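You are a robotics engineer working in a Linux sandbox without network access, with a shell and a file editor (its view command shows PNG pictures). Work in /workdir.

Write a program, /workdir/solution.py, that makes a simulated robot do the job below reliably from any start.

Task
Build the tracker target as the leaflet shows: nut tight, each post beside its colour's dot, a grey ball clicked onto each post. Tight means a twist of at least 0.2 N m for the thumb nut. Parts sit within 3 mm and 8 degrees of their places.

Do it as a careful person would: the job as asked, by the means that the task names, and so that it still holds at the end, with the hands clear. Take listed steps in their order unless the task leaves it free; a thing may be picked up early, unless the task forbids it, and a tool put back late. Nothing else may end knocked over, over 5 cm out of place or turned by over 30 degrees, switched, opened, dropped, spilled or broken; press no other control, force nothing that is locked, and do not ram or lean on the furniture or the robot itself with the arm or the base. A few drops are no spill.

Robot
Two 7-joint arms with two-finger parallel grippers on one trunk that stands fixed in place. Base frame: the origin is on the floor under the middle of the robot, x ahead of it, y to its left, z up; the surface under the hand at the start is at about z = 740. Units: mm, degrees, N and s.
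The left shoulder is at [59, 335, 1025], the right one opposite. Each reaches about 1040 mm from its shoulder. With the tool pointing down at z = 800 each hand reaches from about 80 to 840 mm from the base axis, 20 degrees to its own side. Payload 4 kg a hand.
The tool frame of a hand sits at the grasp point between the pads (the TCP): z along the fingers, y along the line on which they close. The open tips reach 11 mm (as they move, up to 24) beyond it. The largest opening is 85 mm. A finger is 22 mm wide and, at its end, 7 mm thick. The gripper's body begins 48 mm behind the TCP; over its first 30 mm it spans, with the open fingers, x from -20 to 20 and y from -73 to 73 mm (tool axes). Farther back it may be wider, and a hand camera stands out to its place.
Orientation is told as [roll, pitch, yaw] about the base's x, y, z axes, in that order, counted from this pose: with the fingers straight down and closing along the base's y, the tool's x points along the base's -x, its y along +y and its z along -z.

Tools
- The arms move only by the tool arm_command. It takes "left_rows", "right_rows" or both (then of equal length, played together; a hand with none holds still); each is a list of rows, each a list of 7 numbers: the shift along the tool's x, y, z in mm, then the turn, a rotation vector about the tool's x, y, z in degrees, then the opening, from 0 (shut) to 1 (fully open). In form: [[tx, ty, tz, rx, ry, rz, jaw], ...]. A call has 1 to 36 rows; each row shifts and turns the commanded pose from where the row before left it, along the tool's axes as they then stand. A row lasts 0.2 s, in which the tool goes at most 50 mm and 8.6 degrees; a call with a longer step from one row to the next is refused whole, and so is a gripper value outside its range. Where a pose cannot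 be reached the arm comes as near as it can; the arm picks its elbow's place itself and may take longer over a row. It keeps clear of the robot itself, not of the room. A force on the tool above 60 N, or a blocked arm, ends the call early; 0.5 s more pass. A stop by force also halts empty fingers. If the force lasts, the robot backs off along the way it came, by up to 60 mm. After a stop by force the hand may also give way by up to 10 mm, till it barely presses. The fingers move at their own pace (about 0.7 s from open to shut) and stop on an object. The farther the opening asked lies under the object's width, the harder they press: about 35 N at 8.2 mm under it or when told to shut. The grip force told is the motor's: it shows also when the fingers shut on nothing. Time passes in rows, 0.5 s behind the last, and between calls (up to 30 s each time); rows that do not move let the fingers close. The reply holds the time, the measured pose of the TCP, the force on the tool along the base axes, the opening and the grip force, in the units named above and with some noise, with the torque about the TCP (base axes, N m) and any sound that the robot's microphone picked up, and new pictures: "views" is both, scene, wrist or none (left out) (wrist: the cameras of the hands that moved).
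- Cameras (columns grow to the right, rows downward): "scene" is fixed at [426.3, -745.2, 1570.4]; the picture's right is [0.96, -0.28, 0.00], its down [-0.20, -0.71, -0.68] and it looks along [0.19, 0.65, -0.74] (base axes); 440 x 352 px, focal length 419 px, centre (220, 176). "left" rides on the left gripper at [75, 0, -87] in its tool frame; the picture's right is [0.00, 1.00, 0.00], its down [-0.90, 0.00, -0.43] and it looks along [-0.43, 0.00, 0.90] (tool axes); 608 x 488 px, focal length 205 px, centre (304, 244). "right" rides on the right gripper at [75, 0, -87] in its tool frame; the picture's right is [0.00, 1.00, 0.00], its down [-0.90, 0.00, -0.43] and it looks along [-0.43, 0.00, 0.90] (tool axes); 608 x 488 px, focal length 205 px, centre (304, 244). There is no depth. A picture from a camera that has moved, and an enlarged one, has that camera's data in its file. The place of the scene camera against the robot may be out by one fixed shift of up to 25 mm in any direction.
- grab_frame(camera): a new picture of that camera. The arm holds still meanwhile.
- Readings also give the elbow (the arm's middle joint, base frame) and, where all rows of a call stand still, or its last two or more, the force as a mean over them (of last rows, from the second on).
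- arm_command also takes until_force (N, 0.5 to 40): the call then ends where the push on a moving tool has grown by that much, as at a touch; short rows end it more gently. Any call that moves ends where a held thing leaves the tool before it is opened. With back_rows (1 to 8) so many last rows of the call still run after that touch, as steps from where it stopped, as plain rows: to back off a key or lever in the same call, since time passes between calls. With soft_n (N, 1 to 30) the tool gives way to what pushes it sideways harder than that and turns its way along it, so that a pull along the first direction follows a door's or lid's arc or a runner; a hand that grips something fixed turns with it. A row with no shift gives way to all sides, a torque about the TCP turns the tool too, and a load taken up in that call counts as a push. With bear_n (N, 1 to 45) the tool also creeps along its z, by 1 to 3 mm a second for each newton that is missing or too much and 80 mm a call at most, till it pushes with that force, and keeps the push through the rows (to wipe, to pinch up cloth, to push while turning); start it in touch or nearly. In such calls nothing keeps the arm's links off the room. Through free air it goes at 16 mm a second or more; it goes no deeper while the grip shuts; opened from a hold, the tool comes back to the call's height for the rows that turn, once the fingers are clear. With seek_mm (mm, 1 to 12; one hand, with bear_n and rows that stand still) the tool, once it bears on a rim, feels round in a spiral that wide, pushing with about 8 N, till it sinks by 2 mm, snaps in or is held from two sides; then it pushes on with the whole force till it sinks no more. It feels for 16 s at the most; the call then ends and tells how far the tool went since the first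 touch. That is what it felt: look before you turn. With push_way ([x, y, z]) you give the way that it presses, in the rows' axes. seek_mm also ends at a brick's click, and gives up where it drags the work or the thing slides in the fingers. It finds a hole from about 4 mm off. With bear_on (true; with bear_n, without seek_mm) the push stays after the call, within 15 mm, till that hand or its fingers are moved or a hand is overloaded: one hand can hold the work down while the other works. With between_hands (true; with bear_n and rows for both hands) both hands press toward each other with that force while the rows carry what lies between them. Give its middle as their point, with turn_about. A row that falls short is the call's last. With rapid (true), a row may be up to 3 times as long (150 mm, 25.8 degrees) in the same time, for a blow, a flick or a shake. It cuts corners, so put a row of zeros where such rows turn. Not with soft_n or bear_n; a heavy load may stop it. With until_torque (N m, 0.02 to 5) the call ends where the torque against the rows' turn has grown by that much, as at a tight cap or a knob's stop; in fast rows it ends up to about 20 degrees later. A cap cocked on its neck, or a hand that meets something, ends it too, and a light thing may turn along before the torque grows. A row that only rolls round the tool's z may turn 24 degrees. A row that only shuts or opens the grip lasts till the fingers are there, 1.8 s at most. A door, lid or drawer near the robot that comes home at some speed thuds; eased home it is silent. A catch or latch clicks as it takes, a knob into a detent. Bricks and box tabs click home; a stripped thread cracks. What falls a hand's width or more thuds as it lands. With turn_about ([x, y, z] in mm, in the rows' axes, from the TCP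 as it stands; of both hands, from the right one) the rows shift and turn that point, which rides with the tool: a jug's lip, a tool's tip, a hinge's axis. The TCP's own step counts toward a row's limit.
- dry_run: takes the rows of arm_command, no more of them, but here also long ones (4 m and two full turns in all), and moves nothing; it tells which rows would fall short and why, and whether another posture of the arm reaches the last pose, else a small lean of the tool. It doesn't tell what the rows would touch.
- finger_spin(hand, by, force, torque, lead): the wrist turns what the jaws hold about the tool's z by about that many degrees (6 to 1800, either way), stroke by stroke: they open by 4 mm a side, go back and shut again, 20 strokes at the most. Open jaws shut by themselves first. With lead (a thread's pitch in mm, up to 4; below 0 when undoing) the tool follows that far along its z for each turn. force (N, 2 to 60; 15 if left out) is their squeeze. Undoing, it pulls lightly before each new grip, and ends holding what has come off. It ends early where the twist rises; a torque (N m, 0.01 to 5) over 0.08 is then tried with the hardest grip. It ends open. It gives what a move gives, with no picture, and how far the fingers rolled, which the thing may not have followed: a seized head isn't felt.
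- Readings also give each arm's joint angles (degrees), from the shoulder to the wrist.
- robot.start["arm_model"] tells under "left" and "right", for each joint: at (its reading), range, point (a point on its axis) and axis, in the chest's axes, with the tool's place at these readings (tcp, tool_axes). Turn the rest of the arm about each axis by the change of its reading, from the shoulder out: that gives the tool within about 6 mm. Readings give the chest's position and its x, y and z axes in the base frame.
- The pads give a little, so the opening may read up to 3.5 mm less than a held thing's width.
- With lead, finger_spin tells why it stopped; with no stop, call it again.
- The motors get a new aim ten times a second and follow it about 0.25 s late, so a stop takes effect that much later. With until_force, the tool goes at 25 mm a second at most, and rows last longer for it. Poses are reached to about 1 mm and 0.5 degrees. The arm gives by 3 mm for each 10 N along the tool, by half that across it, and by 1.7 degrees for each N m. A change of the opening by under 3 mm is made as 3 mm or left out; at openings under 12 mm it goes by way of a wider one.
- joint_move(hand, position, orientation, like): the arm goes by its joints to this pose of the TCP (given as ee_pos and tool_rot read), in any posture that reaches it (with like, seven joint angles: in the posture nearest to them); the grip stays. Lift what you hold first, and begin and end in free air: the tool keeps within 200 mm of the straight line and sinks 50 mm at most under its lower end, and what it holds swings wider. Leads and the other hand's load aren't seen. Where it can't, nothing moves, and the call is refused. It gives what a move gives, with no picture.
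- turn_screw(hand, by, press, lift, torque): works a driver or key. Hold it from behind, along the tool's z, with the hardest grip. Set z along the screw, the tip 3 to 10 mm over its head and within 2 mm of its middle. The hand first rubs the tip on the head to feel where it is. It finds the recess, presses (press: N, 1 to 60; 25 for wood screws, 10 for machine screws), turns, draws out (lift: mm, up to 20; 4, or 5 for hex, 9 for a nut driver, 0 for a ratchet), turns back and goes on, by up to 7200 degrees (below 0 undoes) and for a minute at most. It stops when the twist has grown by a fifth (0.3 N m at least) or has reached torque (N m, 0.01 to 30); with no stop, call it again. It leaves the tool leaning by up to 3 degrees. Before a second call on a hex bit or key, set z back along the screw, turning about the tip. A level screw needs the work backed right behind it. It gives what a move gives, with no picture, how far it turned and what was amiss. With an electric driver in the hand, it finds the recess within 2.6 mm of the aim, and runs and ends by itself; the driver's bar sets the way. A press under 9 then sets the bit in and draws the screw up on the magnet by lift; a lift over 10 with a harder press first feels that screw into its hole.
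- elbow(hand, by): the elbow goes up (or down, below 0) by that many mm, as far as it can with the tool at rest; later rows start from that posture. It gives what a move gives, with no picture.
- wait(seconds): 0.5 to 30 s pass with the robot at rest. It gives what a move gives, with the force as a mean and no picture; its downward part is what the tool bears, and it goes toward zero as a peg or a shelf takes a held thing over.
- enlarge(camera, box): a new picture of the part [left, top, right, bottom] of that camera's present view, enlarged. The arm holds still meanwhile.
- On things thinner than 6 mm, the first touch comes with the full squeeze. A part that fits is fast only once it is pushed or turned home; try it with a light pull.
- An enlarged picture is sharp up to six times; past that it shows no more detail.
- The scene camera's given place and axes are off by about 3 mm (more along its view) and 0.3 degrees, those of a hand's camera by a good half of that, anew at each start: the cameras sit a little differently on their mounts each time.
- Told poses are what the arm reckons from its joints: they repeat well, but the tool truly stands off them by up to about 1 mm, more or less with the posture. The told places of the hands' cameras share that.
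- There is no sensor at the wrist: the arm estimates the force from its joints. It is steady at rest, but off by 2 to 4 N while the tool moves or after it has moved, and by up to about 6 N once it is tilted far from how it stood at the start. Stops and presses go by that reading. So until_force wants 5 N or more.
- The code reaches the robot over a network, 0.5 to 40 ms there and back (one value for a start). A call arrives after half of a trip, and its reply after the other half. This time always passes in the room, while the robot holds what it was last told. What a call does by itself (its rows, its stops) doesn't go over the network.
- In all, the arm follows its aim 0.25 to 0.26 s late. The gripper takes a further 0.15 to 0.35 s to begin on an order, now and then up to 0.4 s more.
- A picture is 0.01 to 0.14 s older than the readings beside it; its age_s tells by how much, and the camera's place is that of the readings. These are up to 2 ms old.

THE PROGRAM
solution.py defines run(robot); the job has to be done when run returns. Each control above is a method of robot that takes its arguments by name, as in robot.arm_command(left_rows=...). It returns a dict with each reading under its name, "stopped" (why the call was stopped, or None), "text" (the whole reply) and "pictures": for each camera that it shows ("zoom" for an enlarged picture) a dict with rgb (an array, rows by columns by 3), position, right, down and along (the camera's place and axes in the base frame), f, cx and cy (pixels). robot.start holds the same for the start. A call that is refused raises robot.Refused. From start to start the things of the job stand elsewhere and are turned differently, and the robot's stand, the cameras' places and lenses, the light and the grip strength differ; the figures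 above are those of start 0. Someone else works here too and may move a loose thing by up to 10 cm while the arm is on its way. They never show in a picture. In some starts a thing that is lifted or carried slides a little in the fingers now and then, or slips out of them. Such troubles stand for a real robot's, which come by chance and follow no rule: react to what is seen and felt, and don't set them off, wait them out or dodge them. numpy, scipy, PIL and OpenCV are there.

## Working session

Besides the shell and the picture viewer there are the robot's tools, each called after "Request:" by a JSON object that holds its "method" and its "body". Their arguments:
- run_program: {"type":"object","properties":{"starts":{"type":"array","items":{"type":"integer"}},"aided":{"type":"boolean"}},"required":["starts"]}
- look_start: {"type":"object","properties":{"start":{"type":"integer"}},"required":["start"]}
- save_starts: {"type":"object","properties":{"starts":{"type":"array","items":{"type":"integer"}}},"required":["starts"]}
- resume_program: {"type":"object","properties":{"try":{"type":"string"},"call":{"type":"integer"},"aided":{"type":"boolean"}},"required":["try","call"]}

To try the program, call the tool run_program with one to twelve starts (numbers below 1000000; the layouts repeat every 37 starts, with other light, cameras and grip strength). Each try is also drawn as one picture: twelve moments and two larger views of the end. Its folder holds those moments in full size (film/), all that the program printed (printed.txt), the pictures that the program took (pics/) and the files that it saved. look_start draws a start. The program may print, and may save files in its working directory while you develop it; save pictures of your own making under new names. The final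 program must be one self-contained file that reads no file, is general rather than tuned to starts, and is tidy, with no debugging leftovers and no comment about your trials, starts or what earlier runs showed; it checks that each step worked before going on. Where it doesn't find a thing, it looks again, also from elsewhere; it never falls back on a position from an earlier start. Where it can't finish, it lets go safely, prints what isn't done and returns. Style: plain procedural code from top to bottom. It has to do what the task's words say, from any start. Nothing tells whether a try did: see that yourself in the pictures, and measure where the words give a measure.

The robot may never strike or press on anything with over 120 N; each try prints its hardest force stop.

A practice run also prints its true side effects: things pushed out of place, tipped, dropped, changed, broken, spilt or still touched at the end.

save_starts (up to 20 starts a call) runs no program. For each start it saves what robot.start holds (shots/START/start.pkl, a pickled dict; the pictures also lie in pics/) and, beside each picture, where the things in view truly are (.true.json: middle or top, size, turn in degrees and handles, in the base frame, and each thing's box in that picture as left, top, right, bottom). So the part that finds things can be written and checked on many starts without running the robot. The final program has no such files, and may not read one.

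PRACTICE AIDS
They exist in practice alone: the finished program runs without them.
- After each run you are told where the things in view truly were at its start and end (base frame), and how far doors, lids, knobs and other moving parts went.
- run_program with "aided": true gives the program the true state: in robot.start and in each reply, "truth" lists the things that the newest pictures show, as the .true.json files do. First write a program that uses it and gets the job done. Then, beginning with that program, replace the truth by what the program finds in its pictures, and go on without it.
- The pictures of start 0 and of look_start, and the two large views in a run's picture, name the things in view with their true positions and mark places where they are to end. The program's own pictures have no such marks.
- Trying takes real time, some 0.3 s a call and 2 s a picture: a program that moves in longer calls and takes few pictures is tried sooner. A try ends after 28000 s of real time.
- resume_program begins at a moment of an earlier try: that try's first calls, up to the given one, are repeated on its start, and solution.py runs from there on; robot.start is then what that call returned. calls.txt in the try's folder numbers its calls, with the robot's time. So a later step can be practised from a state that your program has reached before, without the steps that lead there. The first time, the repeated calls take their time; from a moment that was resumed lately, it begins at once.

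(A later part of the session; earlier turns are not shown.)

```bash
cd /workdir; cat src/a_head.py src/b_parts.py src/c_arm.py
```

```text
"""Builds the tracker target: spacers, star and bar onto the stem, nut tight, six posts, six balls.

Lengths are in mm, angles in degrees, forces in N. A pose is a pair (place, axes) in the base frame.
"""
from contextlib import suppress
from functools import cache
from itertools import combinations, product
from types import SimpleNamespace

import cv2
import numpy as np
from scipy.ndimage import gaussian_filter1d
from scipy.spatial.transform import Rotation

TABLE = 740.0
UP = np.array([0.0, 0.0, 1.0])
SIDE = {"left": 1, "right": -1}
FULL_OPENING = 85.0
READ_ZERO = np.diag([-1.0, 1.0, -1.0])      # the tool's axes where its orientation reads [0, 0, 0]

cell = SimpleNamespace()                    # the robot, its last readings and what is known of the table


class Trouble(Exception):
    """A step did not go as it should; the text says what was noticed."""


# ---------------------------------------------------------------- geometry

def turn(vector):
    return Rotation.from_rotvec(vector, degrees=True).as_matrix()


def turn_of(axes):
    return Rotation.from_matrix(axes).as_rotvec(degrees=True)


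def bearing(vector):
    return np.degrees(np.arctan2(vector[1], vector[0]))


def along(angle):
    return np.array([np.cos(np.radians(angle)), np.sin(np.radians(angle)), 0.0])


def wrap(angle):
    return (angle + 180) % 360 - 180


def length(vector):
    return float(np.linalg.norm(vector))


def placed(points, pose):
    return np.asarray(points) @ pose[1].T + pose[0]


def compose(outer, inner):
    return placed(inner[0], outer), outer[1] @ inner[1]


def inverse(pose):
    return -pose[1].T @ pose[0], pose[1].T


def raised(pose, by):
    return pose[0] + by * UP, pose[1]


def tool_axes(heading, tilt):
    """The hand with its camera toward `heading` and its fingers tilted that way from straight down."""
    return turn(heading * UP) @ turn([0, -tilt, 0]) @ np.diag([1.0, -1.0, -1.0])


def heading_and_tilt(axes):
    heading = bearing(axes[:, 1]) + 90
    return heading, np.degrees(np.arctan2(axes[:, 2] @ along(heading), -axes[2, 2]))


def ring(radius, z, at=(0, 0)):
    angles = np.linspace(0, 2 * np.pi, 40, endpoint=False)
    return np.c_[at[0] + radius * np.cos(angles), at[1] + radius * np.sin(angles), np.full(40, z)]


def lathe(*profile, at=(0, 0)):
    return np.vstack([ring(radius, z, at) for radius, z in profile])


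def sphere(radius, z):
    return lathe(*[(radius * np.sin(a), z + radius * np.cos(a)) for a in np.linspace(0.08, np.pi - 0.08, 20)])


def block(xs, ys, zs, spacing=1e9):
    """The corners of a box, or with `spacing` a grid of points all over its faces."""
    ticks = [np.linspace(a, b, max(2, int(np.ceil(abs(b - a) / spacing)) + 1)) for a, b in (xs, ys, zs)]
    grid = np.stack(np.meshgrid(*ticks, indexing="ij"), -1)
    outer = np.ones(grid.shape[:3], bool)
    outer[1:-1, 1:-1, 1:-1] = False
    return grid[outer]


# ---------------------------------------------------------------- shapes of things

DOT_HEIGHT, SOCKET_HEIGHT = 7.0, 14.0


def solid(points, colour=None):
    """A convex piece; with a colour, its outline is looked for in pictures."""
    return SimpleNamespace(points=points, colour=colour, facing=0)


def mark(points, colour, facing=1):
    """A patch on a face that looks up the part's axis, or with a `facing` of -1 down it."""
    return SimpleNamespace(points=points, colour=colour, facing=facing)


def colourless(shapes):
    """The same shapes, to be found by any edge."""
    return [shape if shape.facing else solid(shape.points, "any") for shape in shapes]


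def part_kind(name, family, colours, shapes, middle, grip, bite, knobs, lean=90, side_shapes=None, **more):
    """A kind of part, with its foot at the origin and its axis along z; it is looked for in patches of `colours`.

    `middle` and `grip` are the heights of its body's middle and of the point to hold, `bite` is how far the pads
    reach below that point. `knobs` are the cylinders (middle, diameter, length) by which it can be pinched at need.
    On its side, its axis is tilted by `lean` and it looks like `side_shapes`.
    """
    return SimpleNamespace(
        name=name, family=family, colours=colours, shapes=shapes, side_shapes=side_shapes or shapes, middle=middle,
        grip=grip, bite=bite, knobs=knobs, lean=lean, height=round(max(shape.points[:, 2].max() for shape in shapes)),
        width=round(2 * shapes[0].points[:, 0].max()), **more)


def spacer_kind(name, height):
    shapes = [solid(lathe((11, 0), (11, height))), mark(ring(10.9, height - 0.3), "light"),
              mark(ring(6.4, height - 0.4), "dark")]
    return part_kind(name, "spacer", ["light", "grey"], shapes, middle=height / 2, grip=height - 5, bite=11,
                     knobs=[(height / 2 * UP, 22, height)],
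                     side_shapes=[solid(lathe((10, 0.3), (10, height - 0.3)), "grey")])


def post_kind(colour, body):
    top = 10 + body
    shapes = [solid(lathe((5.9, 10), (5.9, top - 2), (4.9, top)), colour),
              solid(lathe((2, 0), (2.9, 1), (2.9, 10)), "any"),
              solid(lathe((1.5, top), (1.5, top + 5.5), (1, top + 6)), "any")]
    return part_kind(colour + " post", "post", [colour], shapes, middle=10 + body / 2, grip=top - 8, bite=13,
                     knobs=[(z * UP, 12, body) for z in (15, 10 + body / 2, top - 7)])


def frame_kind(name, sockets):
    """Sockets are (colour of the dot, bearing, radius); the flat of the hub's hole faces -x."""
    shapes, dots, seats = [solid(lathe((14.3, 0), (14.9, 1), (14.9, 15), (14.3, 16)), "dark")], [], []
    for colour, angle, radius in sockets:
        seats.append((colour, radius * along(angle) + SOCKET_HEIGHT * UP))
        dots.append((colour, (radius - 17) * along(angle) + DOT_HEIGHT * UP))
        socket = lathe((8.5, 0), (8.9, 1), (8.9, SOCKET_HEIGHT - 0.5), (8.5, SOCKET_HEIGHT), at=seats[-1][1])
        shapes += [solid(socket, "dark"),
                   solid(block((0, radius), (-5.8, 5.8), (0, DOT_HEIGHT)) @ turn(angle * UP).T, "dark"),
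                   mark(ring(5, DOT_HEIGHT, dots[-1][1]), colour)]
    knobs = [(8 * UP, 30, 16)] + [(seat - SOCKET_HEIGHT / 2 * UP, 18, SOCKET_HEIGHT) for _, seat in seats]
    return part_kind(name, "frame", [], shapes, middle=8, grip=15, bite=6.7, knobs=knobs, dots=dict(dots), seats=seats)


SHORT_SPACER, LONG_SPACER = spacer_kind("short spacer", 20), spacer_kind("long spacer", 30)
POSTS = {colour: post_kind(colour, body) for colour, body in (("red", 25), ("blue", 45), ("green", 65))}
STAR = frame_kind("star", [("red", 115, 86), ("blue", -130, 66), ("blue", 50, 72), ("green", -65, 82)])
BAR = frame_kind("bar", [("red", 172.5, 52), ("green", -5, 58)])
NUT_HEAD, NUT_NECK = solid(lathe((13, 5), (13, 15)), "brass"), lathe((8, 0), (8, 5))
NUT = part_kind("thumb nut", "nut", ["brass"], [NUT_HEAD, solid(NUT_NECK), mark(ring(3, 15), "dark")],
                middle=10, grip=11, bite=7.5, knobs=[(10 * UP, 26, 15)],
                side_shapes=[NUT_HEAD, solid(NUT_NECK, "brass"), mark(ring(3, 15), "any"), mark(ring(3, 0), "any", -1)])
BALL = part_kind("ball", "ball", ["grey", "light"],
                 [solid(sphere(9.5, 14.5), "grey"), solid(lathe((5.5, 0), (5.5, 7)), "grey")],
                 middle=14.5, grip=14.5, bite=7, knobs=[(14.5 * UP, 19, 19)], lean=74)
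STOCK = [SHORT_SPACER, STAR, LONG_SPACER, BAR, NUT] + 2 * list(POSTS.values()) + 6 * [BALL]

BASE_RADIUS, BASE_TOP, STEM_TOP = 60.0, 16.0, 109.0
ARROW = np.array([[-52.7, 0, BASE_TOP], [-31, 13.6, BASE_TOP], [-31, -13.6, BASE_TOP]])
BASE = [solid(lathe((BASE_RADIUS, 0), (BASE_RADIUS, BASE_TOP - 1)), "any"), mark(ARROW, "orange"),
        solid(lathe((6, BASE_TOP), (6, 92.5), (3, 97))), solid(lathe((3, 97), (3, STEM_TOP)))]
PLATE = np.array([100.0, 160.0])            # the size of the post rack and of the ball tray
RACK_TOP, TRAY_TOP = 14.0, 8.0
RACK_HOLES = [(x, y, RACK_TOP - 10) for x in (-27, 27) for y in (-50, 0, 50)]


def finger_tip(opening):
    """How far the tips reach beyond the TCP."""
    return 24.3 - 0.96 * (57.15 - np.sqrt(57.15 ** 2 - (opening / 2 - 5) ** 2))


def gripper_boxes(opening):
    """The hand as boxes in its tool frame: first what rides on the fingers, then its body."""
    half, tip = opening / 2, finger_tip(opening)
    finger = [((-11, 11), (half, half + 7), (tip - 37, tip)),
              ((-11, 11), (half, half + 13), (tip - 40, tip - 6)),
              ((-19.5, 19.5), (half + 2, half + 14), (tip - 52, tip - 42)),
              ((-14, 14), (half + 7, half + 30), (tip - 60, tip - 40)),
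              ((-14, 14), (20, max(half + 30, 66)), (-85, -48))]
    body = [((-20, 20), (-45, 45), (-100, -48)),
            ((-38, 38), (-38, 38), (-160, -98)),
            ((-56, -31), (-20, 20), (-120, -83)),
            ((36, 98), (-22, 22), (-170, -83)),
            ((-55, 55), (-55, 55), (-330, -160))]
    return finger + [(xs, (-ys[1], -ys[0]), zs) for xs, ys, zs in finger] + body


def pad_shapes(opening):
    """Both pads with their rounded tips, and the backing that hides their outer edges."""
    half, tip = opening / 2, finger_tip(opening)
    arc = ring(5, 0)[:, :2]
    face = np.vstack([arc + [-6, tip - 5], arc + [6, tip - 5], [[-11, tip - 37.3], [11, tip - 37.3]]])
    shapes = []
    for side in (1, -1):
        shapes.append(solid(np.vstack([np.insert(face, 1, side * y, 1) for y in (half, half + 7)]), "dark"))
        shapes.append(solid(block((-11, 11), (side * (half + 1), side * (half + 30)), (tip - 60, tip - 8))))
    return shapes


# ---------------------------------------------------------------- arms

GIVE = 1.5          # mm by which the arm may give for each N


def order(name, **arguments):
    try:
        reply = getattr(cell.robot, name)(**arguments)
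    except cell.robot.Refused as refusal:
        raise Trouble(f"{name} was refused ({refusal})") from None
    if "left_ee_pos" in reply:
        cell.reading = reply
    return reply


def tool_pose(hand):
    axes = Rotation.from_euler("xyz", cell.reading[hand + "_tool_rot"], degrees=True).as_matrix() @ READ_ZERO
    return np.array(cell.reading[hand + "_ee_pos"], float), axes


def measure_arm(hand):
    model = cell.reading["arm_model"][hand]
    joints = np.array(model["point"])
    return SimpleNamespace(
        shoulder=joints[1] @ np.array(cell.reading["chest axes"]) + cell.reading["chest position"],
        upper=length(joints[3] - joints[1]), fore=length(joints[5] - joints[3]), hand=length(model["tcp"] - joints[5]),
        aim=tool_pose(hand), opening=FULL_OPENING, lens=np.zeros(3), gains=None, load=None, hold=None,
        held_width=0, release=FULL_OPENING, origin=None)


def arm_bearing(hand, pose):
    arm = cell.arms[hand]
    return bearing(pose[0] - arm.hand * pose[1][:, 2] - arm.shoulder)


def strain(hand, pose):
    """How awkward a pose is for the arm: 0 if easy, infinite if out of reach."""
    arm = cell.arms[hand]
    wrist = pose[0] - arm.hand * pose[1][:, 2]
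    span = length(wrist - arm.shoulder)
    spare = arm.upper + arm.fore - span
    heading, tilt = heading_and_tilt(pose[1])
    swing = abs(wrap(heading - arm_bearing(hand, pose)))
    if spare < 5 or span < 285 or wrist[0] < 190 or swing > 135 or SIDE[hand] * pose[0][1] < -260:
        return np.inf
    out = (wrist - arm.shoulder) / span
    down = (out[2] * out - UP) / length(out[2] * out - UP)
    fold = np.arccos((arm.fore ** 2 + span ** 2 - arm.upper ** 2) / (2 * arm.fore * span))
    bend = np.degrees(np.arccos((np.cos(fold) * out + np.sin(fold) * down) @ pose[1][:, 2]))
    if bend > 105:
        return np.inf
    sideways = abs(np.sin(np.radians(tilt))) * min(swing, 90) / 30
    return (max(0, 1 - spare / 40) + max(0, 350 - span) / 60 + max(0, 15 - bend) / 30 + (swing / 130) ** 2
            + sideways ** 2)


def play(hand, poses, step=25.0, rest=3, **options):
    """Leads the tool straight through the poses in rows of at most `step`, rests, and gives the last reply."""
    arm = cell.arms[hand]
    place, axes = arm.aim
    rows = []
    for next_place, next_axes in poses:
        spin = turn_of(axes.T @ next_axes)
        count = int(max(1, np.ceil(length(next_place - place) / step), np.ceil(length(spin) / 8)))
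        for _ in range(count):
            rows.append([*(axes.T @ (next_place - place) / count), *(spin / count)])
            axes = axes @ turn(spin / count)
        place = next_place
    rows = np.insert(np.array(rows + rest * [[0.0] * 6]), 6, arm.opening / FULL_OPENING, 1)
    arm.aim = place, axes
    for batch in np.array_split(rows, int(np.ceil(len(rows) / 36))):
        reply = order("arm_command", **{hand + "_rows": batch.tolist()}, **options)
        if reply["stopped"]:
            arm.aim = tool_pose(hand)
            break
    return reply


def settle(hand, pose):
    """Nudges the tool till it reads plumb over or at the pose; a single move leaves it about 1 mm off."""
    for _ in range(8):
        if length((tool_pose(hand)[0] - pose[0])[:2]) < 0.5:
            break
        cell.arms[hand].aim = tool_pose(hand)
        play(hand, [pose], rest=2)


def feel_down(hand, by, force, step=2.0):
    """Lowers the tool by so much and by what the arm gives, till it feels the force."""
    return play(hand, [raised(cell.arms[hand].aim, -by - GIVE * force)], step, rest=0, until_force=force)


def is_at(hand, pose):
    place, axes = tool_pose(hand)
    return length(place - pose[0]) < 4 and length(turn_of(axes.T @ pose[1])) < 2


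def swing_to(hand, pose):
    """Goes to a pose in free air by the joints, and so untangles the arm."""
    direction = arm_bearing(hand, pose)
    roll = wrap(heading_and_tilt(pose[1])[0] - direction)
    like = [-SIDE[hand] * direction, 35, 0, 85, 0, 55, -SIDE[hand] * roll]
    orientation = Rotation.from_matrix(pose[1] @ READ_ZERO).as_euler("xyz", degrees=True)
    order("joint_move", hand=hand, position=pose[0].tolist(), orientation=orientation.tolist(),
          like=[float(angle) for angle in like])
    cell.arms[hand].aim = pose if is_at(hand, pose) else tool_pose(hand)


def set_opening(hand, opening):
    cell.arms[hand].opening = float(np.clip(opening, 0, FULL_OPENING))
    play(hand, [], rest=7)
    return cell.reading[hand + "_width"]
```

```bash
cd /workdir; cat src/d_cam.py src/e_fit.py src/f_find.py
```

```text
# ---------------------------------------------------------------- cameras

LENS = np.array([75.0, 0.0, -87.5])         # the hand camera's nominal place and axes in the tool frame
LENS_AXES = np.array([[0.0, 1.0, 0.0], [-0.9026, 0.0, -0.4305], [-0.4305, 0.0, 0.9026]]).T
TABLE_TINT = np.array([0.77, 1.0, 0.82])


def project(view, points):
    seen = (np.asarray(points) - view.eye) @ view.axes
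    return seen[..., :2] / np.maximum(seen[..., 2:], 1.0) * view.focal + view.centre


def on_level(view, pixel, z):
    ray = view.axes @ [*((pixel - view.centre) / view.focal), 1.0]
    return view.eye + ray * (z - view.eye[2]) / min(ray[2], -1e-3)


def scale_at(view, point):
    """Pixels to a millimetre."""
    return view.focal / max((point - view.eye) @ view.axes[:, 2], 1.0)


def shade(rgb, colour):
    """A measure that is about 1 on things of that colour and about 0 around them; "any" gives three of them."""
    r, g, b = np.moveaxis(rgb + 0.04, -1, 0)
    total = r + g + b
    greenness, warmth = (g - (r + b) / 2) / total, (r - b) / total
    return {
        "red": lambda: (r - 1.5 * g + 0.5 * b) / total / 0.55,
        "blue": lambda: (b - np.maximum(r, g)) / total / 0.22,
        "green": lambda: (greenness - 0.05) / 0.24 - 3 * np.maximum(warmth, 0),
        "brass": lambda: (np.minimum(r, g) - b) / total / 0.28,
        "orange": lambda: warmth / 0.55,
        "grey": lambda: (np.clip([1 - greenness / 0.075, 1.5 - abs(warmth) / 0.12], 0, 1).prod(0)
                         * np.maximum(np.log(total / 1.15) / 0.65, 0)),
        "light": lambda: np.minimum(r, b) - 0.65,
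        "dark": lambda: -np.log(g),
        "table": lambda: (greenness > 0.028) & (greenness < 0.14) & (abs(warmth) < 0.12) & (total > 1),
        "any": lambda: np.stack([np.log(total), 10 * greenness, 3 * warmth], -1),
    }[colour]()


def make_view(hand, picture):
    """A picture with its colours evened out by the table's, and the camera's calibrated place."""
    arm = cell.arms[hand]
    rgb = cv2.GaussianBlur(np.asarray(picture["rgb"], np.float32), (0, 0), 0.8)
    pixels = rgb[::4, ::4].reshape(-1, 3) + 1
    greenness = pixels[:, 1] / np.sqrt(pixels[:, 0] * pixels[:, 2])
    table = pixels[(greenness > 1.15) & (greenness < 1.6) & (pixels[:, 1] > 35)]
    if len(table) > 0.1 * len(pixels) or arm.gains is None:
        arm.gains = TABLE_TINT / np.median(table if len(table) else pixels, axis=0)
    tool, opening = tool_pose(hand), cell.reading[hand + "_width"]
    view = SimpleNamespace(
        rgb=rgb * arm.gains.astype(np.float32), eye=np.asarray(picture["position"]) + tool[1] @ arm.lens,
        axes=np.column_stack([picture["right"], picture["down"], picture["along"]]), focal=picture["f"],
        centre=np.array([picture["cx"], picture["cy"]]) - 0.5, hand=hand, tool=tool, opening=opening,
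        hidden=np.zeros(rgb.shape[:2], np.uint8))
    for box in gripper_boxes(opening)[:-3]:
        paint(view.hidden, view, placed(block(*box), tool), 1.5)
    if arm.load:
        blank_out(view, arm.load.kind.shapes, compose(tool, arm.hold))
    return view


def paint(mask, view, points, margin):
    """Marks in the mask what a convex piece covers, with a margin."""
    hull = np.rint(cv2.convexHull(np.clip(project(view, points), -9000, 9000).astype(np.float32))).astype(np.int32)
    cv2.fillConvexPoly(mask, hull, 1)
    cv2.polylines(mask, [hull], True, 1, int(np.clip(2 * margin * scale_at(view, np.mean(points, axis=0)), 1, 40)))


def blank_out(view, shapes, pose):
    for shape in shapes:
        paint(view.hidden, view, placed(shape.points, pose), 1.2)


def is_shown(view, pixels, border=4):
    last = np.array(view.hidden.shape[::-1]) - 1
    column, row = np.moveaxis(np.clip(pixels, 0, last).astype(int), -1, 0)
    return ((pixels >= border) & (pixels <= last - border)).all(-1) & (view.hidden[row, column] == 0)


def in_tool(view):
    """The same view told in the tool's frame, with the hand and its load no longer blanked out."""
    eye, axes = compose(inverse(view.tool), (view.eye, view.axes))
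    return SimpleNamespace(**{**vars(view), "eye": eye, "axes": axes, "hidden": np.zeros_like(view.hidden)})


def snap(hand, box):
    return make_view(hand, order("enlarge", camera=hand, box=[int(edge) for edge in box])["pictures"]["zoom"])


def snap_around(hand, points, margin):
    """An enlarged picture that holds the points with a margin around them."""
    whole = cell.robot.start["pictures"][hand]
    size = np.array(whole["rgb"].shape[1::-1])
    place, axes = tool_pose(hand)
    view = SimpleNamespace(eye=place + axes @ LENS, axes=axes @ LENS_AXES, focal=whole["f"], centre=size / 2)
    pixels = project(view, points)
    need = np.ptp(pixels, axis=0) + 2 * margin * scale_at(view, np.mean(points, axis=0))
    half = size * np.clip(max(need / size), 1 / 6, 1) / 2
    middle = np.clip((pixels.min(0) + pixels.max(0)) / 2, half, size - half)
    return snap(hand, [*(middle - half), *(middle + half)])


# ---------------------------------------------------------------- fitting shapes to pictures

def freedom(shifts=(), turns=()):
    """The ways in which a fit may move a thing, each as large as the error to be expected."""
    return np.array([[*shift, 0, 0, 0] for shift in shifts] + [[0, 0, 0, *spin] for spin in turns], float)


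def on_floor(spread, spin=0):
    return freedom(spread * np.eye(3)[:2], [spin * UP] if spin else [])


def nudged(pose, move, pivot):
    return pivot + move[:3] + turn(move[3:]) @ (pose[0] - pivot), turn(move[3:]) @ pose[1]


def outline(view, points):
    """The corners of a convex piece's outline, in space and in the picture, and its sides' outward normals."""
    pixels = project(view, points).astype(np.float32)
    corners = cv2.convexHull(pixels, returnPoints=False)[:, 0]
    sides = np.roll(pixels[corners], -1, 0) - pixels[corners]
    lengths = np.hypot(*sides.T) + 1e-6
    return points[corners], pixels[corners], sides[:, ::-1] * [1, -1] / lengths[:, None], lengths


def find_edges(view, shapes, pose, span):
    """Points on the shapes' outlines, their normals, how far along these an edge lies, and how clear it is."""
    scale = scale_at(view, pose[0])
    outlines = [outline(view, placed(shape.points, pose)) for shape in shapes]
    offsets = np.arange(-int(span * scale) - 4, int(span * scale) + 5)
    found = [(np.zeros((0, 3)), np.zeros((0, 2)), np.zeros(0), np.zeros(0))]
    for shape, (corners, _, normals, lengths) in zip(shapes, outlines):
        too_small = shape.colour == "any" and lengths.sum() < 60
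        if not shape.colour or too_small or shape.facing * (view.eye - corners[0]) @ pose[1][:, 2] < 0:
            continue
        count, ends = int(np.clip(lengths.sum() / 4, 10, 70)), np.cumsum(lengths)
        steps = (np.arange(count) + 0.5) * ends[-1] / count
        side = np.searchsorted(ends, steps)
        share = ((ends[side] - steps) / lengths[side])[:, None]
        points = share * corners[side] + (1 - share) * np.roll(corners, -1, 0)[side]
        pixels, normals = project(view, points), normals[side]
        keep = is_shown(view, pixels)
        for other, (_, polygon, outward, _) in zip(shapes, outlines):
            if other is not shape and not other.facing and not shape.facing:
                keep &= (pixels @ outward.T - (polygon * outward).sum(1)).max(1) > 1.5
        if keep.any():
            across = (pixels[keep, None] + offsets[:, None] * normals[keep, None]).astype(np.float32)
            strips = cv2.remap(view.rgb, across, None, cv2.INTER_LINEAR, None, cv2.BORDER_REPLICATE)
            gaps, clear = steepest_fall(shade(strips, shape.colour), offsets, max(1.0, scale / 6))
            found.append((points[keep], normals[keep], gaps, clear))
    return [np.concatenate(column) for column in zip(*found)]


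def steepest_fall(profiles, offsets, blur):
    """Where each profile falls most steeply, with a bias toward its middle, and how clear that fall is."""
    fall = -gaussian_filter1d(profiles, blur, axis=1, order=1, mode="nearest") * blur
    if fall.ndim == 3:
        fall = np.linalg.norm(fall, axis=2)
    best = (fall * np.exp(-(offsets / offsets[-1]) ** 2))[:, 1:-1].argmax(1) + 1
    before, peak, after = (fall[np.arange(len(fall)), best + step] for step in (-1, 0, 1))
    between = np.clip((before - after) / np.minimum(2 * (before - 2 * peak + after), -1e-6), -1, 1)
    return offsets[best] + between, np.clip((peak - 0.03) / 0.08, 0, 1)


def fit(views, shapes, pose, moves, span, pivot=None):
    """Moves the shapes from `pose` onto their edges, looked for `span` to both sides.

    Gives the pose, the share of the visible outline that lies on an edge, and the number of points that do.
    """
    start, amounts = pose, np.zeros(len(moves))
    pivot = pose[0] if pivot is None else pivot
    for reach in (span, span / 2, span / 4, span / 6):
        found = []
        for view in views:
            points, normals, gaps, clear = find_edges(view, shapes, pose, reach)
            flow = moves[:, None, :3] + np.cross(np.radians(moves[:, None, 3:]), points - pivot)
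            slopes = 100 * ((project(view, points + flow / 100) - project(view, points)) * normals).sum(2).T
            found.append((slopes, gaps, clear, np.full(len(gaps), scale_at(view, pose[0]))))
        slopes, gaps, clear, scale = (np.concatenate(column) for column in zip(*found))
        step = np.zeros(len(moves))
        for width in (reach, reach / 2, reach / 3, reach / 3):
            miss = (gaps - slopes @ step) / np.maximum(width * scale, 1.5)
            weighted = slopes.T * clear / (1 + miss ** 2) ** 2 / 3
            step = np.linalg.solve(weighted @ slopes + np.eye(len(moves)), weighted @ gaps - amounts)
        amounts += step
        pose = nudged(start, amounts @ moves, pivot)
    hits = clear @ np.exp(-((gaps - slopes @ step) / np.maximum(0.5 * scale, 2.6)) ** 4)
    return SimpleNamespace(pose=pose, share=hits / (len(gaps) + 3), hits=hits)


def search(view, shapes, pose, moves, span, pivot, hops):
    """Fits from `pose` and from poses a hop away; one of those wins only if it is clearly better."""
    near = fit([view], shapes, pose, moves, span, pivot)
    far = max((fit([view], shapes, nudged(pose, hop, pivot), moves, span, pivot + hop[:3]) for hop in hops),
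              key=lambda result: result.hits)
    log('   search', near.share, near.hits, far.hits, 'FAR' if far.hits > 1.2 * near.hits + 2 else '')
    return far if far.hits > 1.2 * near.hits + 2 else near


def calibrate(hand, views):
    """Finds how the camera sits on its mount from where it sees the open pads."""
    views = [in_tool(view) for view in views]
    result = fit(views, pad_shapes(views[0].opening), (np.zeros(3), np.eye(3)), freedom(4 * np.eye(3)), 6)
    if result.share > 0.3:
        cell.arms[hand].lens = cell.arms[hand].lens - result.pose[0]


# ---------------------------------------------------------------- the table and what is on it

MAP_CORNER, MAP_SIZE = np.array([200, -800]), np.array([1000, 1600])     # height maps, 1 mm to a cell


def map_cells(points):
    index = np.clip(np.rint(np.asarray(points)[..., :2] - MAP_CORNER).astype(int), 0, MAP_SIZE - 1)
    return index[..., 0], index[..., 1]


def height_map(pieces):
    """How high above the table these convex pieces reach."""
    heights = np.zeros(MAP_SIZE, np.uint8)
    for points in sorted(pieces, key=lambda points: points[:, 2].max()):
        hull = cv2.convexHull(np.column_stack(map_cells(points)[::-1]).astype(np.int32))
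        cv2.fillConvexPoly(heights, hull, int(np.clip(round(points[:, 2].max() - TABLE), 0, 255)))
    return heights


def disc(radius):
    return cv2.getStructuringElement(cv2.MORPH_ELLIPSE, (2 * radius + 1, 2 * radius + 1))


def pieces_of(shapes, pose):
    return [placed(shape.points, pose) for shape in shapes if not shape.facing]


def middle_of(kind, pose):
    return placed([0, 0, kind.middle], pose)


def blobs(view, colour, least, most):
    """The outlines, in pixels, of the patches of a colour whose area in mm2 lies between the two."""
    mask = cv2.morphologyEx((shade(view.rgb, colour) > 0.5).astype(np.uint8), cv2.MORPH_CLOSE, disc(1))
    for contour in cv2.findContours(mask * (1 - view.hidden), cv2.RETR_LIST, cv2.CHAIN_APPROX_NONE)[0]:
        if len(contour) > 7 and cv2.contourArea(contour, oriented=True) < 0:
            hull = cv2.convexHull(contour)[:, 0].astype(float)
            if least < area(np.array([on_level(view, pixel, TABLE + 12)[:2] for pixel in hull])) < most:
                yield hull


def area(polygon):
    return cv2.contourArea(polygon.astype(np.float32))


def centre_of(polygon):
    moments = cv2.moments(polygon.astype(np.float32))
    return np.array([moments["m10"], moments["m01"]]) / moments["m00"]


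def showing(views, point):
    return [view for view in views if is_shown(view, project(view, point), -15 * scale_at(view, point))]


def best_fit(views, shapes, poses, moves, span):
    results = [fit(seen_by, shapes, pose, moves, span) for pose in poses if (seen_by := showing(views, pose[0]))]
    return max(results, key=lambda result: result.share, default=SimpleNamespace(share=0))


def find_base(views):
    """The base's pose, or None; its turn is taken from the one best picture, since the cameras never quite agree."""
    arrows = [on_level(view, centre_of(hull), TABLE + BASE_TOP)
              for view in views for hull in blobs(view, "orange", 200, 400)]
    guesses = [(arrow - turn(yaw * UP) @ ARROW.mean(0), turn(yaw * UP))
               for arrow in arrows for yaw in range(0, 360, 20)]
    result = best_fit(views, BASE, guesses, on_floor(5, 10), 8)
    log('base', result.share)
    if result.share < 0.5:
        return None
    singly = [fit([view], BASE, result.pose, on_floor(3, 5), 4) for view in views]
    return result.pose[0], max(singly, key=lambda single: single.hits).pose[1]


def bare_table(views, points):
    """Which points lie in front of bare table in some picture, so that nothing can be there."""
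    bare = np.zeros(len(points), bool)
    for view in views:
        pixels = project(view, points)
        shown = is_shown(view, pixels, 1)
        bare[shown] |= shade(view.rgb[pixels[shown, 1].astype(int), pixels[shown, 0].astype(int)], "table")
    return bare


def map_scenery(views):
    """Maps what is too large to be a part: rack, tray and base, and other things as high as they might be."""
    coarse = 4
    grid = np.stack(np.mgrid[:MAP_SIZE[0]:coarse, :MAP_SIZE[1]:coarse], -1) + MAP_CORNER + coarse / 2
    grid = np.insert(grid, 2, TABLE + 6, 2)
    bare = bare_table(views, grid.reshape(-1, 3)).reshape(grid.shape[:2]).astype(np.uint8)
    bare = cv2.morphologyEx(bare, cv2.MORPH_OPEN, disc(1))
    top = max(cv2.findContours(bare, cv2.RETR_EXTERNAL, cv2.CHAIN_APPROX_SIMPLE)[0], key=cv2.contourArea)
    table = cv2.fillConvexPoly(np.zeros_like(bare), cv2.convexHull(top), 1)
    count, labels = cv2.connectedComponents(cv2.morphologyEx(table * (1 - bare), cv2.MORPH_OPEN, disc(6)))
    floors, other, cell.holes = [], np.zeros_like(bare), []
    for label in range(1, count):
        points = grid[labels == label]
        plate = fit_plate(views, points)
        if plate:
            floors.append(placed(plate.corners, plate.pose))
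            cell.holes.extend(placed(RACK_HOLES, plate.pose) if plate.top == RACK_TOP else [])
        elif length(points.mean(0) - cell.base[0]) > 40:
            other |= cv2.dilate((labels == label).astype(np.uint8), disc(2))
    standing = other > 0
    for z in range(10, 260, 10):
        other[standing] = z
        standing[standing] = ~bare_table(views, grid[standing] + z * UP)
    fine = np.ones((coarse, coarse), np.uint8)
    cell.table = np.kron(cv2.erode(table, disc(4)) * (other == 0), fine)
    cell.scenery = np.maximum(height_map(floors), np.kron(cv2.morphologyEx(other, cv2.MORPH_CLOSE, disc(4)), fine))
    cell.floor = np.maximum(cell.scenery, height_map([placed(ring(BASE_RADIUS, BASE_TOP), cell.base)]))


def fit_plate(views, points):
    """The rack or the tray, if one of them covers these points."""
    centre, sides, angle = cv2.minAreaRect(points[:, :2].astype(np.float32))
    if abs(np.sort(sides) - PLATE).max() > 30:
        return None
    pose = np.array([*centre, TABLE]), turn((angle + 90 * (sides[0] > sides[1])) * UP)
    shades = [view.rgb[row, column].sum() for view in views for pixels in [project(view, points)]
              for column, row in pixels[is_shown(view, pixels)].astype(int)]
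    top = RACK_TOP if np.median(shades) > 2.6 else TRAY_TOP
    corners = block(*np.outer(PLATE, [-0.5, 0.5]), (0, top))
    result = fit(views, [solid(corners, "any")], pose, on_floor(8, 5), 12)
    return SimpleNamespace(corners=corners, top=top, pose=result.pose)


def floor_under(view, pixel, above):
    """The points at which a pixel's ray passes so far `above` the floor that is there."""
    for floor in (BASE_TOP, RACK_TOP, TRAY_TOP, 0):
        point = on_level(view, pixel, TABLE + floor + above)
        if cell.floor[map_cells(point)] == floor and cell.table[map_cells(point)]:
            yield point


def stances(kind, view, hull):
    """The poses in which a round part could stand or lie to make this patch in the picture."""
    pixel = centre_of(hull)
    seen_at = kind.height if kind.family == "spacer" else kind.middle
    for point in floor_under(view, pixel, seen_at):
        yield point - seen_at * UP, np.eye(3)
        if kind is NUT:
            yield point + (kind.height - seen_at) * UP, turn([0, 180, 0])
    flat = np.array([on_level(view, corner, TABLE + kind.width / 2)[:2] for corner in hull], np.float32)
    _, sides, angle = cv2.minAreaRect(flat)
    directions = (angle + 90 * (sides[1] > sides[0]) + np.arange(0, 360, 180 if kind.family == "post" else 45)) % 360
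    for point in floor_under(view, pixel, kind.width / 2):
        for direction in directions[(kind.family != "spacer") | (abs(directions - 180) <= 90)]:
            yield lying(kind, point, direction)


def lying(kind, middle, direction, slope=0):
    axes = turn(direction * UP) @ turn([0, kind.lean - slope, 0])
    return middle - kind.middle * axes[:, 2], axes


def is_upright(pose):
    return pose[1][2, 2] > 0.8


def is_lying(kind, pose):
    return kind.family != "frame" and abs(pose[1][2, 2]) < 0.6


def is_propped(kind, pose):
    """Whether a part neither stands nor lies level."""
    return min(abs(pose[1][2, 2] - np.cos(np.radians([0, kind.lean, 180])))) > 1e-9


def shapes_of(kind, pose):
    return kind.shapes if is_upright(pose) else kind.side_shapes


def fit_part(views, kind, pose, span, by_colour=True):
    """Fits a part along its floor; one that is propped up may also rise and tip."""
    keyed, middle = kind.family == "frame", middle_of(kind, pose)
    shapes = shapes_of(kind, pose) if by_colour else colourless(shapes_of(kind, pose))
    moves = on_floor(span, 4 * span * (keyed or not is_upright(pose)))
    if is_propped(kind, pose):
        moves = np.vstack([moves, freedom([span * UP], 2 * span * pose[1].T[1 - keyed:2])])
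    return SimpleNamespace(kind=kind, **vars(fit(showing(views, middle) or views, shapes, pose, moves, span, middle)))


def merit(sighting):
    """How well a sighting fits, with credit for being level, for standing upright and for sitting in a hole."""
    in_hole = any(length(sighting.pose[0] - hole) < 5 for hole in cell.holes)
    credit = is_upright(sighting.pose) * (0.05 + 0.15 * in_hole) - 0.12 * is_propped(sighting.kind, sighting.pose)
    return sighting.share + credit


def find_round(views, kinds, colour):
    """Sightings of parts of these kinds in patches of a colour; posts are first looked for in the rack's holes."""
    sightings = [fit_part(views, kind, (hole, np.eye(3)), 4) for kind in kinds if kind.family == "post"
                 for hole in cell.holes if showing(views, hole + kind.middle * UP)]
    least, most = min(kind.width for kind in kinds) ** 2 / 3, max(kind.width * kind.height for kind in kinds) * 2.5
    for view in views:
        for hull in blobs(view, colour, least, most):
            if any(seen.share > 0.8 and cv2.pointPolygonTest(hull.astype(np.float32), project(
                    view, middle_of(seen.kind, seen.pose)).tolist(), False) > 0 for seen in sightings):
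                continue
            results = []
            for kind in kinds:
                for pose in stances(kind, view, hull):
                    face = max(shapes_of(kind, pose), key=lambda shape: shape.colour == colour)
                    if area(hull) > 0.5 * area(outline(view, placed(face.points, pose))[1]):
                        results.append(fit_part(views, kind, pose, 5))
            for seen in sorted(results, key=merit)[-1:]:
                sightings.append(seen)
                if seen.kind.family == "post" and not is_upright(seen.pose):
                    middle, direction = middle_of(seen.kind, seen.pose), bearing(seen.pose[1][:, 2])
                    sightings += [fit_part(views, seen.kind, lying(seen.kind, middle, direction, slope), 5)
                                  for slope in (12, -12)]
    return sightings


def dots_of(views, colour):
    """Where dots of a colour may be: on a level floor, or else where the rays from two pictures cross."""
    patches = [(view, centre_of(hull)) for view in views for hull in blobs(view, colour, 15, 140)]
    level = [point for view, pixel in patches for point in floor_under(view, pixel, DOT_HEIGHT)]
    rays, crossings = [(view.eye, on_level(view, pixel, TABLE) - view.eye) for view, pixel in patches], []
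    for (a, ray_a), (b, ray_b) in combinations(rays, 2):
        shares = np.linalg.lstsq(np.column_stack([ray_a, -ray_b]), b - a)[0]
        ends = a + shares[0] * ray_a, b + shares[1] * ray_b
        is_new = all(length(ends[0] - other) > 6 for other in crossings)
        if is_new and length(ends[0] - ends[1]) < 4 and 0.7 < shares[0] < 1:
            crossings.append(np.mean(ends, axis=0))
    return level, crossings


def find_frames(views, kinds):
    """Sightings of the star and the bar, by their red and green dots."""
    if not kinds:
        return []
    (level_reds, other_reds), (level_greens, other_greens) = dots_of(views, "red"), dots_of(views, "green")
    guesses = [(red, green, 0, 0) for red, green in product(level_reds, level_greens)]
    for red, green, roll in product(other_reds, other_greens, (0, 12, -12, 24, -24)):
        guesses.append((red, green, np.degrees(np.arctan2(green[2] - red[2], length((green - red)[:2]))), roll))
    sightings = []
    for kind, (red, green, slope, roll) in product(kinds, guesses):
        axes = (turn(bearing(green - red) * UP) @ turn([0, -slope, 0]) @ turn([roll, 0, 0])
                @ turn(-bearing(kind.dots["green"] - kind.dots["red"]) * UP))
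        pose = red - axes @ kind.dots["red"], axes
        is_known = any(seen.share > 0.7 and length(seen.pose[0] - pose[0]) < 12 for seen in sightings)
        if is_upright(pose) and length(placed(kind.dots["green"], pose) - green) < 7 and not is_known:
            sightings.append(fit_part(views, kind, pose, 4))
    return sightings


def sight_parts(views, kinds):
    """All parts of these kinds that the pictures show, the clearest first."""
    kinds = list({kind.name: kind for kind in kinds}.values())
    sightings = find_frames(views, [kind for kind in kinds if kind.family == "frame"])
    for colour in dict.fromkeys(colour for kind in kinds for colour in kind.colours):
        sightings += find_round(views, [kind for kind in kinds if colour in kind.colours], colour)
    distinct = []
    for seen in sorted(sightings, key=merit, reverse=True):
        taken = height_map([piece for other in distinct for piece in pieces_of(other.kind.shapes, other.pose)])
        if seen.share > 0.3 and not taken[map_cells(middle_of(seen.kind, seen.pose))]:
            distinct.append(seen)
    return distinct
```

```bash
cd /workdir; cat src/g_plan.py
```

```text
# ---------------------------------------------------------------- planning

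PLAY, NARROW_PLAY = 6.0, 3.0        # the gap between each open pad and the part, as a rule and in a tight place
HOVER = 55.0                        # how far above a grip the hand stops to look
EASY = 4.0                          # the cost up to which a move is taken without looking for a better one
CROWDED = 140.0                     # the distance from the stem within which the target may hinder the hand
TIP, SHIFT = 40, 42.0               # how far the target may be tipped, and moved from its place, to free a part
UNLOAD = 14.0                       # how far the hand is raised to take the target's weight off the table


def obstacles(without=None, planned=()):
    """The heights of all that is on the table, but for one part, and of these pieces yet to be built."""
    pieces = [*pieces_of(BASE, cell.base), *planned]
    for part in cell.parts:
        if part is not without and part.pose is not None:
            pieces += pieces_of(part.kind.shapes, part.pose)
    return np.maximum(cell.floor, height_map(pieces))


def room_without(part, planned=()):
    """The obstacles' heights, widened by three margins, each with what it costs to come that near."""
    heights = obstacles(part, planned)
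    return [(cv2.dilate(heights, disc(margin)), cost) for margin, cost in ((2, np.inf), (5, 1.5), (10, 0.4))]


@cache
def hand_points(width, play=PLAY):
    """Points all over the hand, opened for a part of that width."""
    opening = min(width + 2 * play, FULL_OPENING)
    tip = finger_tip(opening)
    points = [shape.points[::3] for shape in pad_shapes(opening) if shape.colour]
    for xs, ys, zs in gripper_boxes(opening):
        if zs[1] > -25:
            points.append(block(xs, ys, (zs[0], min(zs[1], tip - 5)), 5))
        else:
            points.append(block(*[np.add(sorted(sides), (-3, 3)) for sides in (xs, ys, zs)], 10))
    return np.vstack(points) + (finger_tip(width) - tip) * UP


def is_covered(part, planned=()):
    """Whether something reaches over a part, so that it can't be lifted straight up."""
    own = height_map(pieces_of(part.kind.shapes, part.pose))
    return (obstacles(part, planned)[own > 0] > own[own > 0] + 6.0).mean() > 0.04


def is_plain(part, planned=()):
    """Whether a part stands or lies in the open, so that it can be gripped in the usual way."""
    return (is_upright(part.pose) or is_lying(part.kind, part.pose)) and not is_covered(part, planned)


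def is_crowded(part):
    return length((part.pose[0] - cell.base[0])[:2]) < CROWDED


def is_on_base(part):
    return length((middle_of(part.kind, part.pose) - cell.base[0])[:2]) < BASE_RADIUS + 2


def pose_cost(hand, tool, width, room, rise, play=PLAY):
    """What it costs to hold a part at this pose of the tool, coming straight down from `rise` above."""
    cost = max(strain(hand, tool), strain(hand, raised(tool, rise)))
    if cost < np.inf:
        points = placed(hand_points(width, play), tool)
        where = map_cells(points)
        cost += next((price for heights, price in room if (points[:, 2] < TABLE + 1 + heights[where]).any()), 0)
    return cost


def pinching(point, width, bite, axes, tilt):
    """The tool's pose for holding a point between the pads' lower corners, which reach `bite` below it."""
    sine = abs(np.sin(np.radians(tilt)))
    inward = np.clip((bite - 5) / (sine + 0.3), 0, 6)
    behind_tips = 5 + (bite - 5 - inward * sine) / np.cos(np.radians(tilt))
    return point - axes @ [(inward - 6) * (1 if tilt >= 0 else -1), 0, finger_tip(width) - behind_tips], axes


def gripping(kind, pose, heading, tilt):
    """The tool's pose for taking a part that stands or lies at `pose`.

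    The nut is so low that it can be stood up only in the very middle of the pads' tips.
    """
    point, axes = placed(kind.grip * UP, pose), tool_axes(heading, tilt)
    if is_upright(pose):
        return pinching(point, kind.width, kind.bite, pose[1] @ tool_axes(heading - bearing(pose[1][:, 0]), tilt), tilt)
    if kind is NUT:
        return point - (finger_tip(kind.width) - 5) * axes[:, 2], axes
    return pinching(point, kind.width, min(kind.bite, kind.width / 2 - 1.5), axes, tilt)


def spun(pose, angle):
    return pose[0], turn(angle * UP) @ pose[1]


def best_move(kind, start, goal, room, rise, plumb=False):
    """The cheapest way to take a part from `start` to `goal` in one grip; with `plumb` the tool must point down."""
    best = SimpleNamespace(cost=np.inf)
    if is_upright(start):
        hub_flats = bearing(start[1][:, 0]) + np.arange(22.5, 360, 45)
        headings = hub_flats if kind.family == "frame" else range(-180, 180, 15)
        tilts = (0, 2, 4) if plumb else range(-10, 51, 5)
    else:
        skews = (0, 15, -15, 30, -30) if kind is BALL and not is_upright(goal) else [0]
        headings, tilts = bearing(start[1][:, 1]) + np.add.outer((90, -90), skews).ravel(), range(-60, 61, 5)
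    spins = range(0, 360, 15) if kind.family != "frame" and is_upright(goal) else [0]
    for hand in SIDE:
        for tilt in tilts:
            takes = [(pose_cost(hand, tool, kind.width, room, HOVER), tool)
                     for heading in headings for tool in [gripping(kind, start, heading, tilt)]]
            if kind.family != "frame" and is_upright(start):
                takes = [min(takes, key=lambda take: take[0])]
            for take_cost, tool in takes:
                grip = compose(inverse(start), tool)
                lean = heading_and_tilt(goal[1] @ grip[1])[1]
                cost = take_cost + (tilt / 60) ** 4 + ((lean / 3) ** 2 if plumb else ((lean - 6) / 30) ** 2)
                for spin in spins if cost < best.cost else []:
                    seat = spun(goal, spin)
                    total = cost + pose_cost(hand, compose(seat, grip), kind.width, room, rise)
                    if total < best.cost:
                        best = SimpleNamespace(cost=total, hand=hand, grip=grip, goal=seat)
    return best


def free_spots(part):
    """A few roomy places on the table within easy reach and away from the target."""
    blocked = (obstacles(part) > 0) | (cell.table == 0)
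    roomy = cv2.distanceTransform((~blocked).astype(np.uint8), cv2.DIST_L2, 5)
    need = 25 + max(length(point[:2]) for shape in part.kind.shapes for point in shape.points[::5])
    spots = []
    for near in ((480, 0), (560, 170), (560, -170), (480, 300), (480, -300)):
        grid = np.stack(np.mgrid[-90:91:10, -90:91:10, :1], -1).reshape(-1, 3) + [*near, TABLE]
        space = roomy[map_cells(grid)] * (np.linalg.norm(grid - cell.base[0], axis=1) > CROWDED + 15)
        choice = np.argmax(np.minimum(space, need + 25) - 0.1 * np.hypot(*(grid[:, :2] - near).T))
        if space[choice] > need:
            spots.append(grid[choice].astype(float))
    return spots


def stopovers(part, upright):
    """Poses in which the part could stand, or lie, on a free spot to be gripped anew."""
    kind = part.kind
    yaws = [0] if upright and kind.family != "frame" else range(0, 360, 30)
    return [(spot, turn(yaw * UP)) if upright else lying(kind, spot + kind.width / 2 * UP, yaw)
            for spot in free_spots(part) for yaw in yaws]


def cheapest(moves):
    return min(moves, key=lambda move: move.cost, default=SimpleNamespace(cost=np.inf))


def plan_move(part, step):
    """The next move for a part: to its seat, or to a free spot first if no single grip serves well.

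    What lies on its side, but for a post, is first stood up on the table.
    """
    kind, room = part.kind, room_without(part)
    if not is_plain(part):
        return cheapest([])
    to_seat = is_upright(part.pose) or kind.family == "post"
    goals = [seat_of(step)] if to_seat else stopovers(part, True)

    def onward(start):
        return cheapest(best_move(kind, start, goal, room, step.depth + 15, to_seat and kind is NUT) for goal in goals)

    best = onward(part.pose)
    best.aim = "seat" if to_seat else "stopover"
    for between in stopovers(part, is_upright(part.pose)) if best.cost > EASY else []:
        first = best_move(kind, part.pose, between, room, HOVER)
        first.cost, first.aim = first.cost + 2, "stopover"
        if first.cost < best.cost:
            first.cost += onward(between).cost
            best = cheapest([best, first])
    best.part, best.width, best.play = part, kind.width, PLAY
    return best


def plan_aside(part, planned=()):
    """The cheapest usual move of a part onto a free spot, as it would be with the planned pieces built."""
    room = room_without(part, planned)
    goals = stopovers(part, is_upright(part.pose)) if is_plain(part, planned) else []
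    best = cheapest(best_move(part.kind, part.pose, goal, room, HOVER) for goal in goals)
    best.aim, best.part, best.width, best.play = "stopover", part, part.kind.width, PLAY
    return best


def plan_clearing(steps):
    """A move that takes a part out of the way if it would be hemmed in by the time it is needed, or None."""
    for part in cell.parts:
        if part.pose and not part.built and part.kind is not steps[0].kind and is_crowded(part):
            its_turn = max(number for number, step in enumerate(steps) if step.kind is part.kind)
            planned = [piece for step in steps[:its_turn] for piece in pieces_of(step.kind.shapes, seat_of(step))]
            later = plan_aside(part, planned).cost
            if later > 1.5 and (move := plan_aside(part)).cost < later - 1:
                return move
    return None


def pinches(part):
    """All ways to pinch a part by one of its knobs: the tool's pose, the width held and how poor a hold it is."""
    axis = part.pose[1][:, 2]
    for centre, diameter, extent in part.kind.knobs:
        if abs(axis[2]) > 0.8 or part.kind is BALL:
            ways = [(heading, diameter) for heading in np.arange(0, 360, 15) + bearing(part.pose[1][:, 0])]
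        else:
            ways = [(bearing(axis) + angle, extent if angle % 180 else diameter) for angle in range(0, 360, 90)]
        for (heading, width), tilt, bite in product(ways, range(-20, 61, 10), (6, 3.5)):
            if width < 35:
                tool = pinching(placed(centre, part.pose), width, bite, tool_axes(heading, tilt), tilt)
                yield tool, width, (tilt / 60) ** 2 + (6 - bite) / 2 + length(centre[:2]) / 60


def plan_rescue(part):
    """Any way to get a part onto a free spot; one that is upside down is laid on its side, to be stood up next."""
    room = [(cv2.dilate(obstacles(), disc(1)), np.inf), *room_without(part)]
    spots, best = free_spots(part), cheapest([])
    for (tool, width, poorness), hand in product([] if is_covered(part) else pinches(part), SIDE):
        grip, tilt = compose(inverse(part.pose), tool), heading_and_tilt(tool[1])[1]
        turns_over = part.pose[1][2, 2] < -0.8
        cost = poorness + pose_cost(hand, tool, width, room, HOVER, NARROW_PLAY)
        for spot in spots if cost < best.cost else []:
            axes = tool_axes(bearing(spot - cell.arms[hand].shoulder), tilt - 90 * turns_over) @ grip[1].T
            body = np.vstack(pieces_of(part.kind.shapes, (np.zeros(3), axes)))
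            goal = spot - [*body.mean(0)[:2], body[:, 2].min()], axes
            total = cost + pose_cost(hand, raised(compose(goal, grip), 2), width, room, HOVER, NARROW_PLAY)
            if total < best.cost:
                best = SimpleNamespace(cost=total, hand=hand, grip=grip, goal=goal, aim="rescue", part=part,
                                       width=width, play=NARROW_PLAY)
    return best


def plan_shift(part):
    """A way to free a part from under the target's arms, by holding the target at its top.

    It is tipped if the part lies on its base, so that the part slides off, and then slid a little way off.
    """
    middle = middle_of(part.kind, part.pose)
    toward = bearing(middle - cell.base[0])
    angles = np.r_[0:TIP + 1:4, TIP:-1:-4] if is_on_base(part) else [0]
    rim = cell.base[0] + BASE_RADIUS * along(toward)
    tipping = [nudged(cell.base, np.r_[0, 0, 0, angle * along(toward + 90)], rim) for angle in angles]
    loose = [piece for other in cell.parts if other.pose and other is not part and not is_on_base(other)
             and not other.built for piece in pieces_of(other.kind.shapes, other.pose)]
    around = cv2.dilate(np.maximum(cell.scenery, height_map(loose)), disc(4))
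    target = np.vstack(pieces_of(BASE, cell.base) + [piece for other in cell.parts if other.built
                                                     for piece in pieces_of(other.kind.shapes, other.pose)])
    places = [cell.home + SHIFT * along(angle) for angle in range(0, 360, 15)]
    places = [place for place in places if not any(
        (moved[:, 2] < TABLE + around[map_cells(moved)]).any()
        for share in (0.3, 0.65, 1) for moved in [target + share * (place - cell.base[0])])]
    goal = max(places + [cell.base[0]], key=lambda place: length((place - middle)[:2])), cell.base[1]
    has_nut = any(other.kind is NUT and other.built for other in cell.parts)
    point, width = (STEM_TOP - 1.5, NUT.width) if has_nut else (STEM_TOP - 4, 6)
    room, best = room_without(None), cheapest([])
    for hand, heading, tilt in product(SIDE if is_crowded(part) else [], range(-180, 180, 15), range(-10, 31, 10)):
        tool = pinching(placed(point * UP, cell.base), width, 5.5, tool_axes(heading, tilt), tilt)
        grip = compose(inverse(cell.base), tool)
        cost = max(strain(hand, compose(pose, grip)) for pose in [*tipping, goal])
        cost += pose_cost(hand, tool, width, room, HOVER)
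        if cost < best.cost:
            best = SimpleNamespace(cost=cost, hand=hand, grip=grip, goal=goal, aim="shift", width=width,
                                   tipping=tipping)
    return best


def choose_move(step):
    """Plans for the loose parts of the step's kind, first for those that the growing target will crowd."""
    found = [part for part in cell.parts if part.kind is step.kind and not part.built and part.pose]
    if not found:
        raise Trouble(f"no {step.kind.name} is to be seen")
    for plan in (lambda part: plan_move(part, step), plan_rescue, plan_shift):
        moves = []
        for part in sorted(found, key=lambda part: (not is_crowded(part), not is_upright(part.pose))):
            moves.append(plan(part))
            if moves[-1].cost < (np.inf if is_crowded(part) else EASY):
                break
        if cheapest(moves).cost < np.inf:
            return cheapest(moves)
    raise Trouble(f"neither hand can get at the {step.kind.name}")


def within_reach(hand, pose):
    """The pose, drawn in level toward the shoulder if the arm would be stretched out."""
    arm = cell.arms[hand]
    wrist = pose[0] - arm.hand * pose[1][:, 2] - arm.shoulder
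    most = np.sqrt(max((arm.upper + arm.fore - 8) ** 2 - wrist[2] ** 2, 0))
    return pose[0] - max(0, length(wrist[:2]) - most) * along(bearing(wrist)), pose[1]


def travel(hand, goal):
    """Swings the hand and its load to a pose, no higher than it takes to clear what lies between."""
    arm = cell.arms[hand]
    if cell.floor is None:
        play(hand, [goal], 40)
        return
    ends = []
    for pose in (arm.aim, goal):
        wrist, direction = pose[0] - arm.hand * pose[1][:, 2] - arm.shoulder, arm_bearing(hand, pose)
        heading, tilt = heading_and_tilt(pose[1])
        ends.append([length(wrist[:2]), wrist[2], direction, wrap(heading - direction), tilt])
    count = int(3 + length(goal[0] - arm.aim[0]) / 18 + abs(np.diff(ends, axis=0)[0, 2:]).max() / 6)
    path = []
    for radius, z, direction, roll, tilt in np.linspace(*ends, count):
        axes = tool_axes(direction + roll, tilt)
        path.append((arm.shoulder + radius * along(direction) + z * UP + arm.hand * axes[:, 2], axes))
    path[0], path[-1] = arm.aim, goal
    points = np.vstack([hand_points(FULL_OPENING if arm.opening > 60 else 20)]
                       + (pieces_of(arm.load.kind.shapes, arm.hold) if arm.load else []))
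    heights = np.maximum(cv2.dilate(obstacles(), disc(18)), 42) + TABLE + 16
    needed = np.array([pose[0][2] + max(0, (heights[map_cells(moved)] - moved[:, 2]).max())
                       for pose in path for moved in [placed(points, pose)]])
    apart = np.maximum(abs(np.subtract.outer(np.arange(count), np.arange(count))) - 1, 0)
    levels = (needed - 12 * apart).max(1)
    path = [within_reach(hand, raised(pose, level - pose[0][2])) for pose, level in zip(path, levels)]
    stopped = play(hand, path + [goal])["stopped"]
    check_load(hand)
    if stopped:
        raise Trouble(f"the {hand} arm was stopped on its way ({stopped})")
    if not is_at(hand, goal):
        arm.aim = tool_pose(hand)
        play(hand, [goal])
    if not is_at(hand, goal):
        swing_to(hand, within_reach(hand, raised(goal, max(0, tool_pose(hand)[0][2] - goal[0][2]))))
        play(hand, [goal])
        check_load(hand)
    if not is_at(hand, goal):
        raise Trouble(f"the {hand} arm fell short of its pose")


def check_load(hand):
    arm = cell.arms[hand]
    if arm.load and cell.reading[hand + "_width"] < arm.held_width - 6:
        name, arm.load = arm.load.kind.name, None
        raise Trouble(f"the {name} is no longer between the fingers")


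def rest_pose(hand):
    return np.array([330.0, SIDE[hand] * 480, 980]), tool_axes(0, 0)


def park(hand):
    if not is_at(hand, rest_pose(hand)):
        travel(hand, rest_pose(hand))


def untangle(hand):
    """A steep grip can leave the wrist flipped over, which costs it range; it is turned back where it is straight."""
    if abs(cell.reading[hand + "_joint angles"][4]) > 100:
        pose = np.array([480.0, SIDE[hand] * 480, 1030]), tool_axes(0, 35)
        travel(hand, pose)
        with suppress(Trouble):
            swing_to(hand, pose)
```

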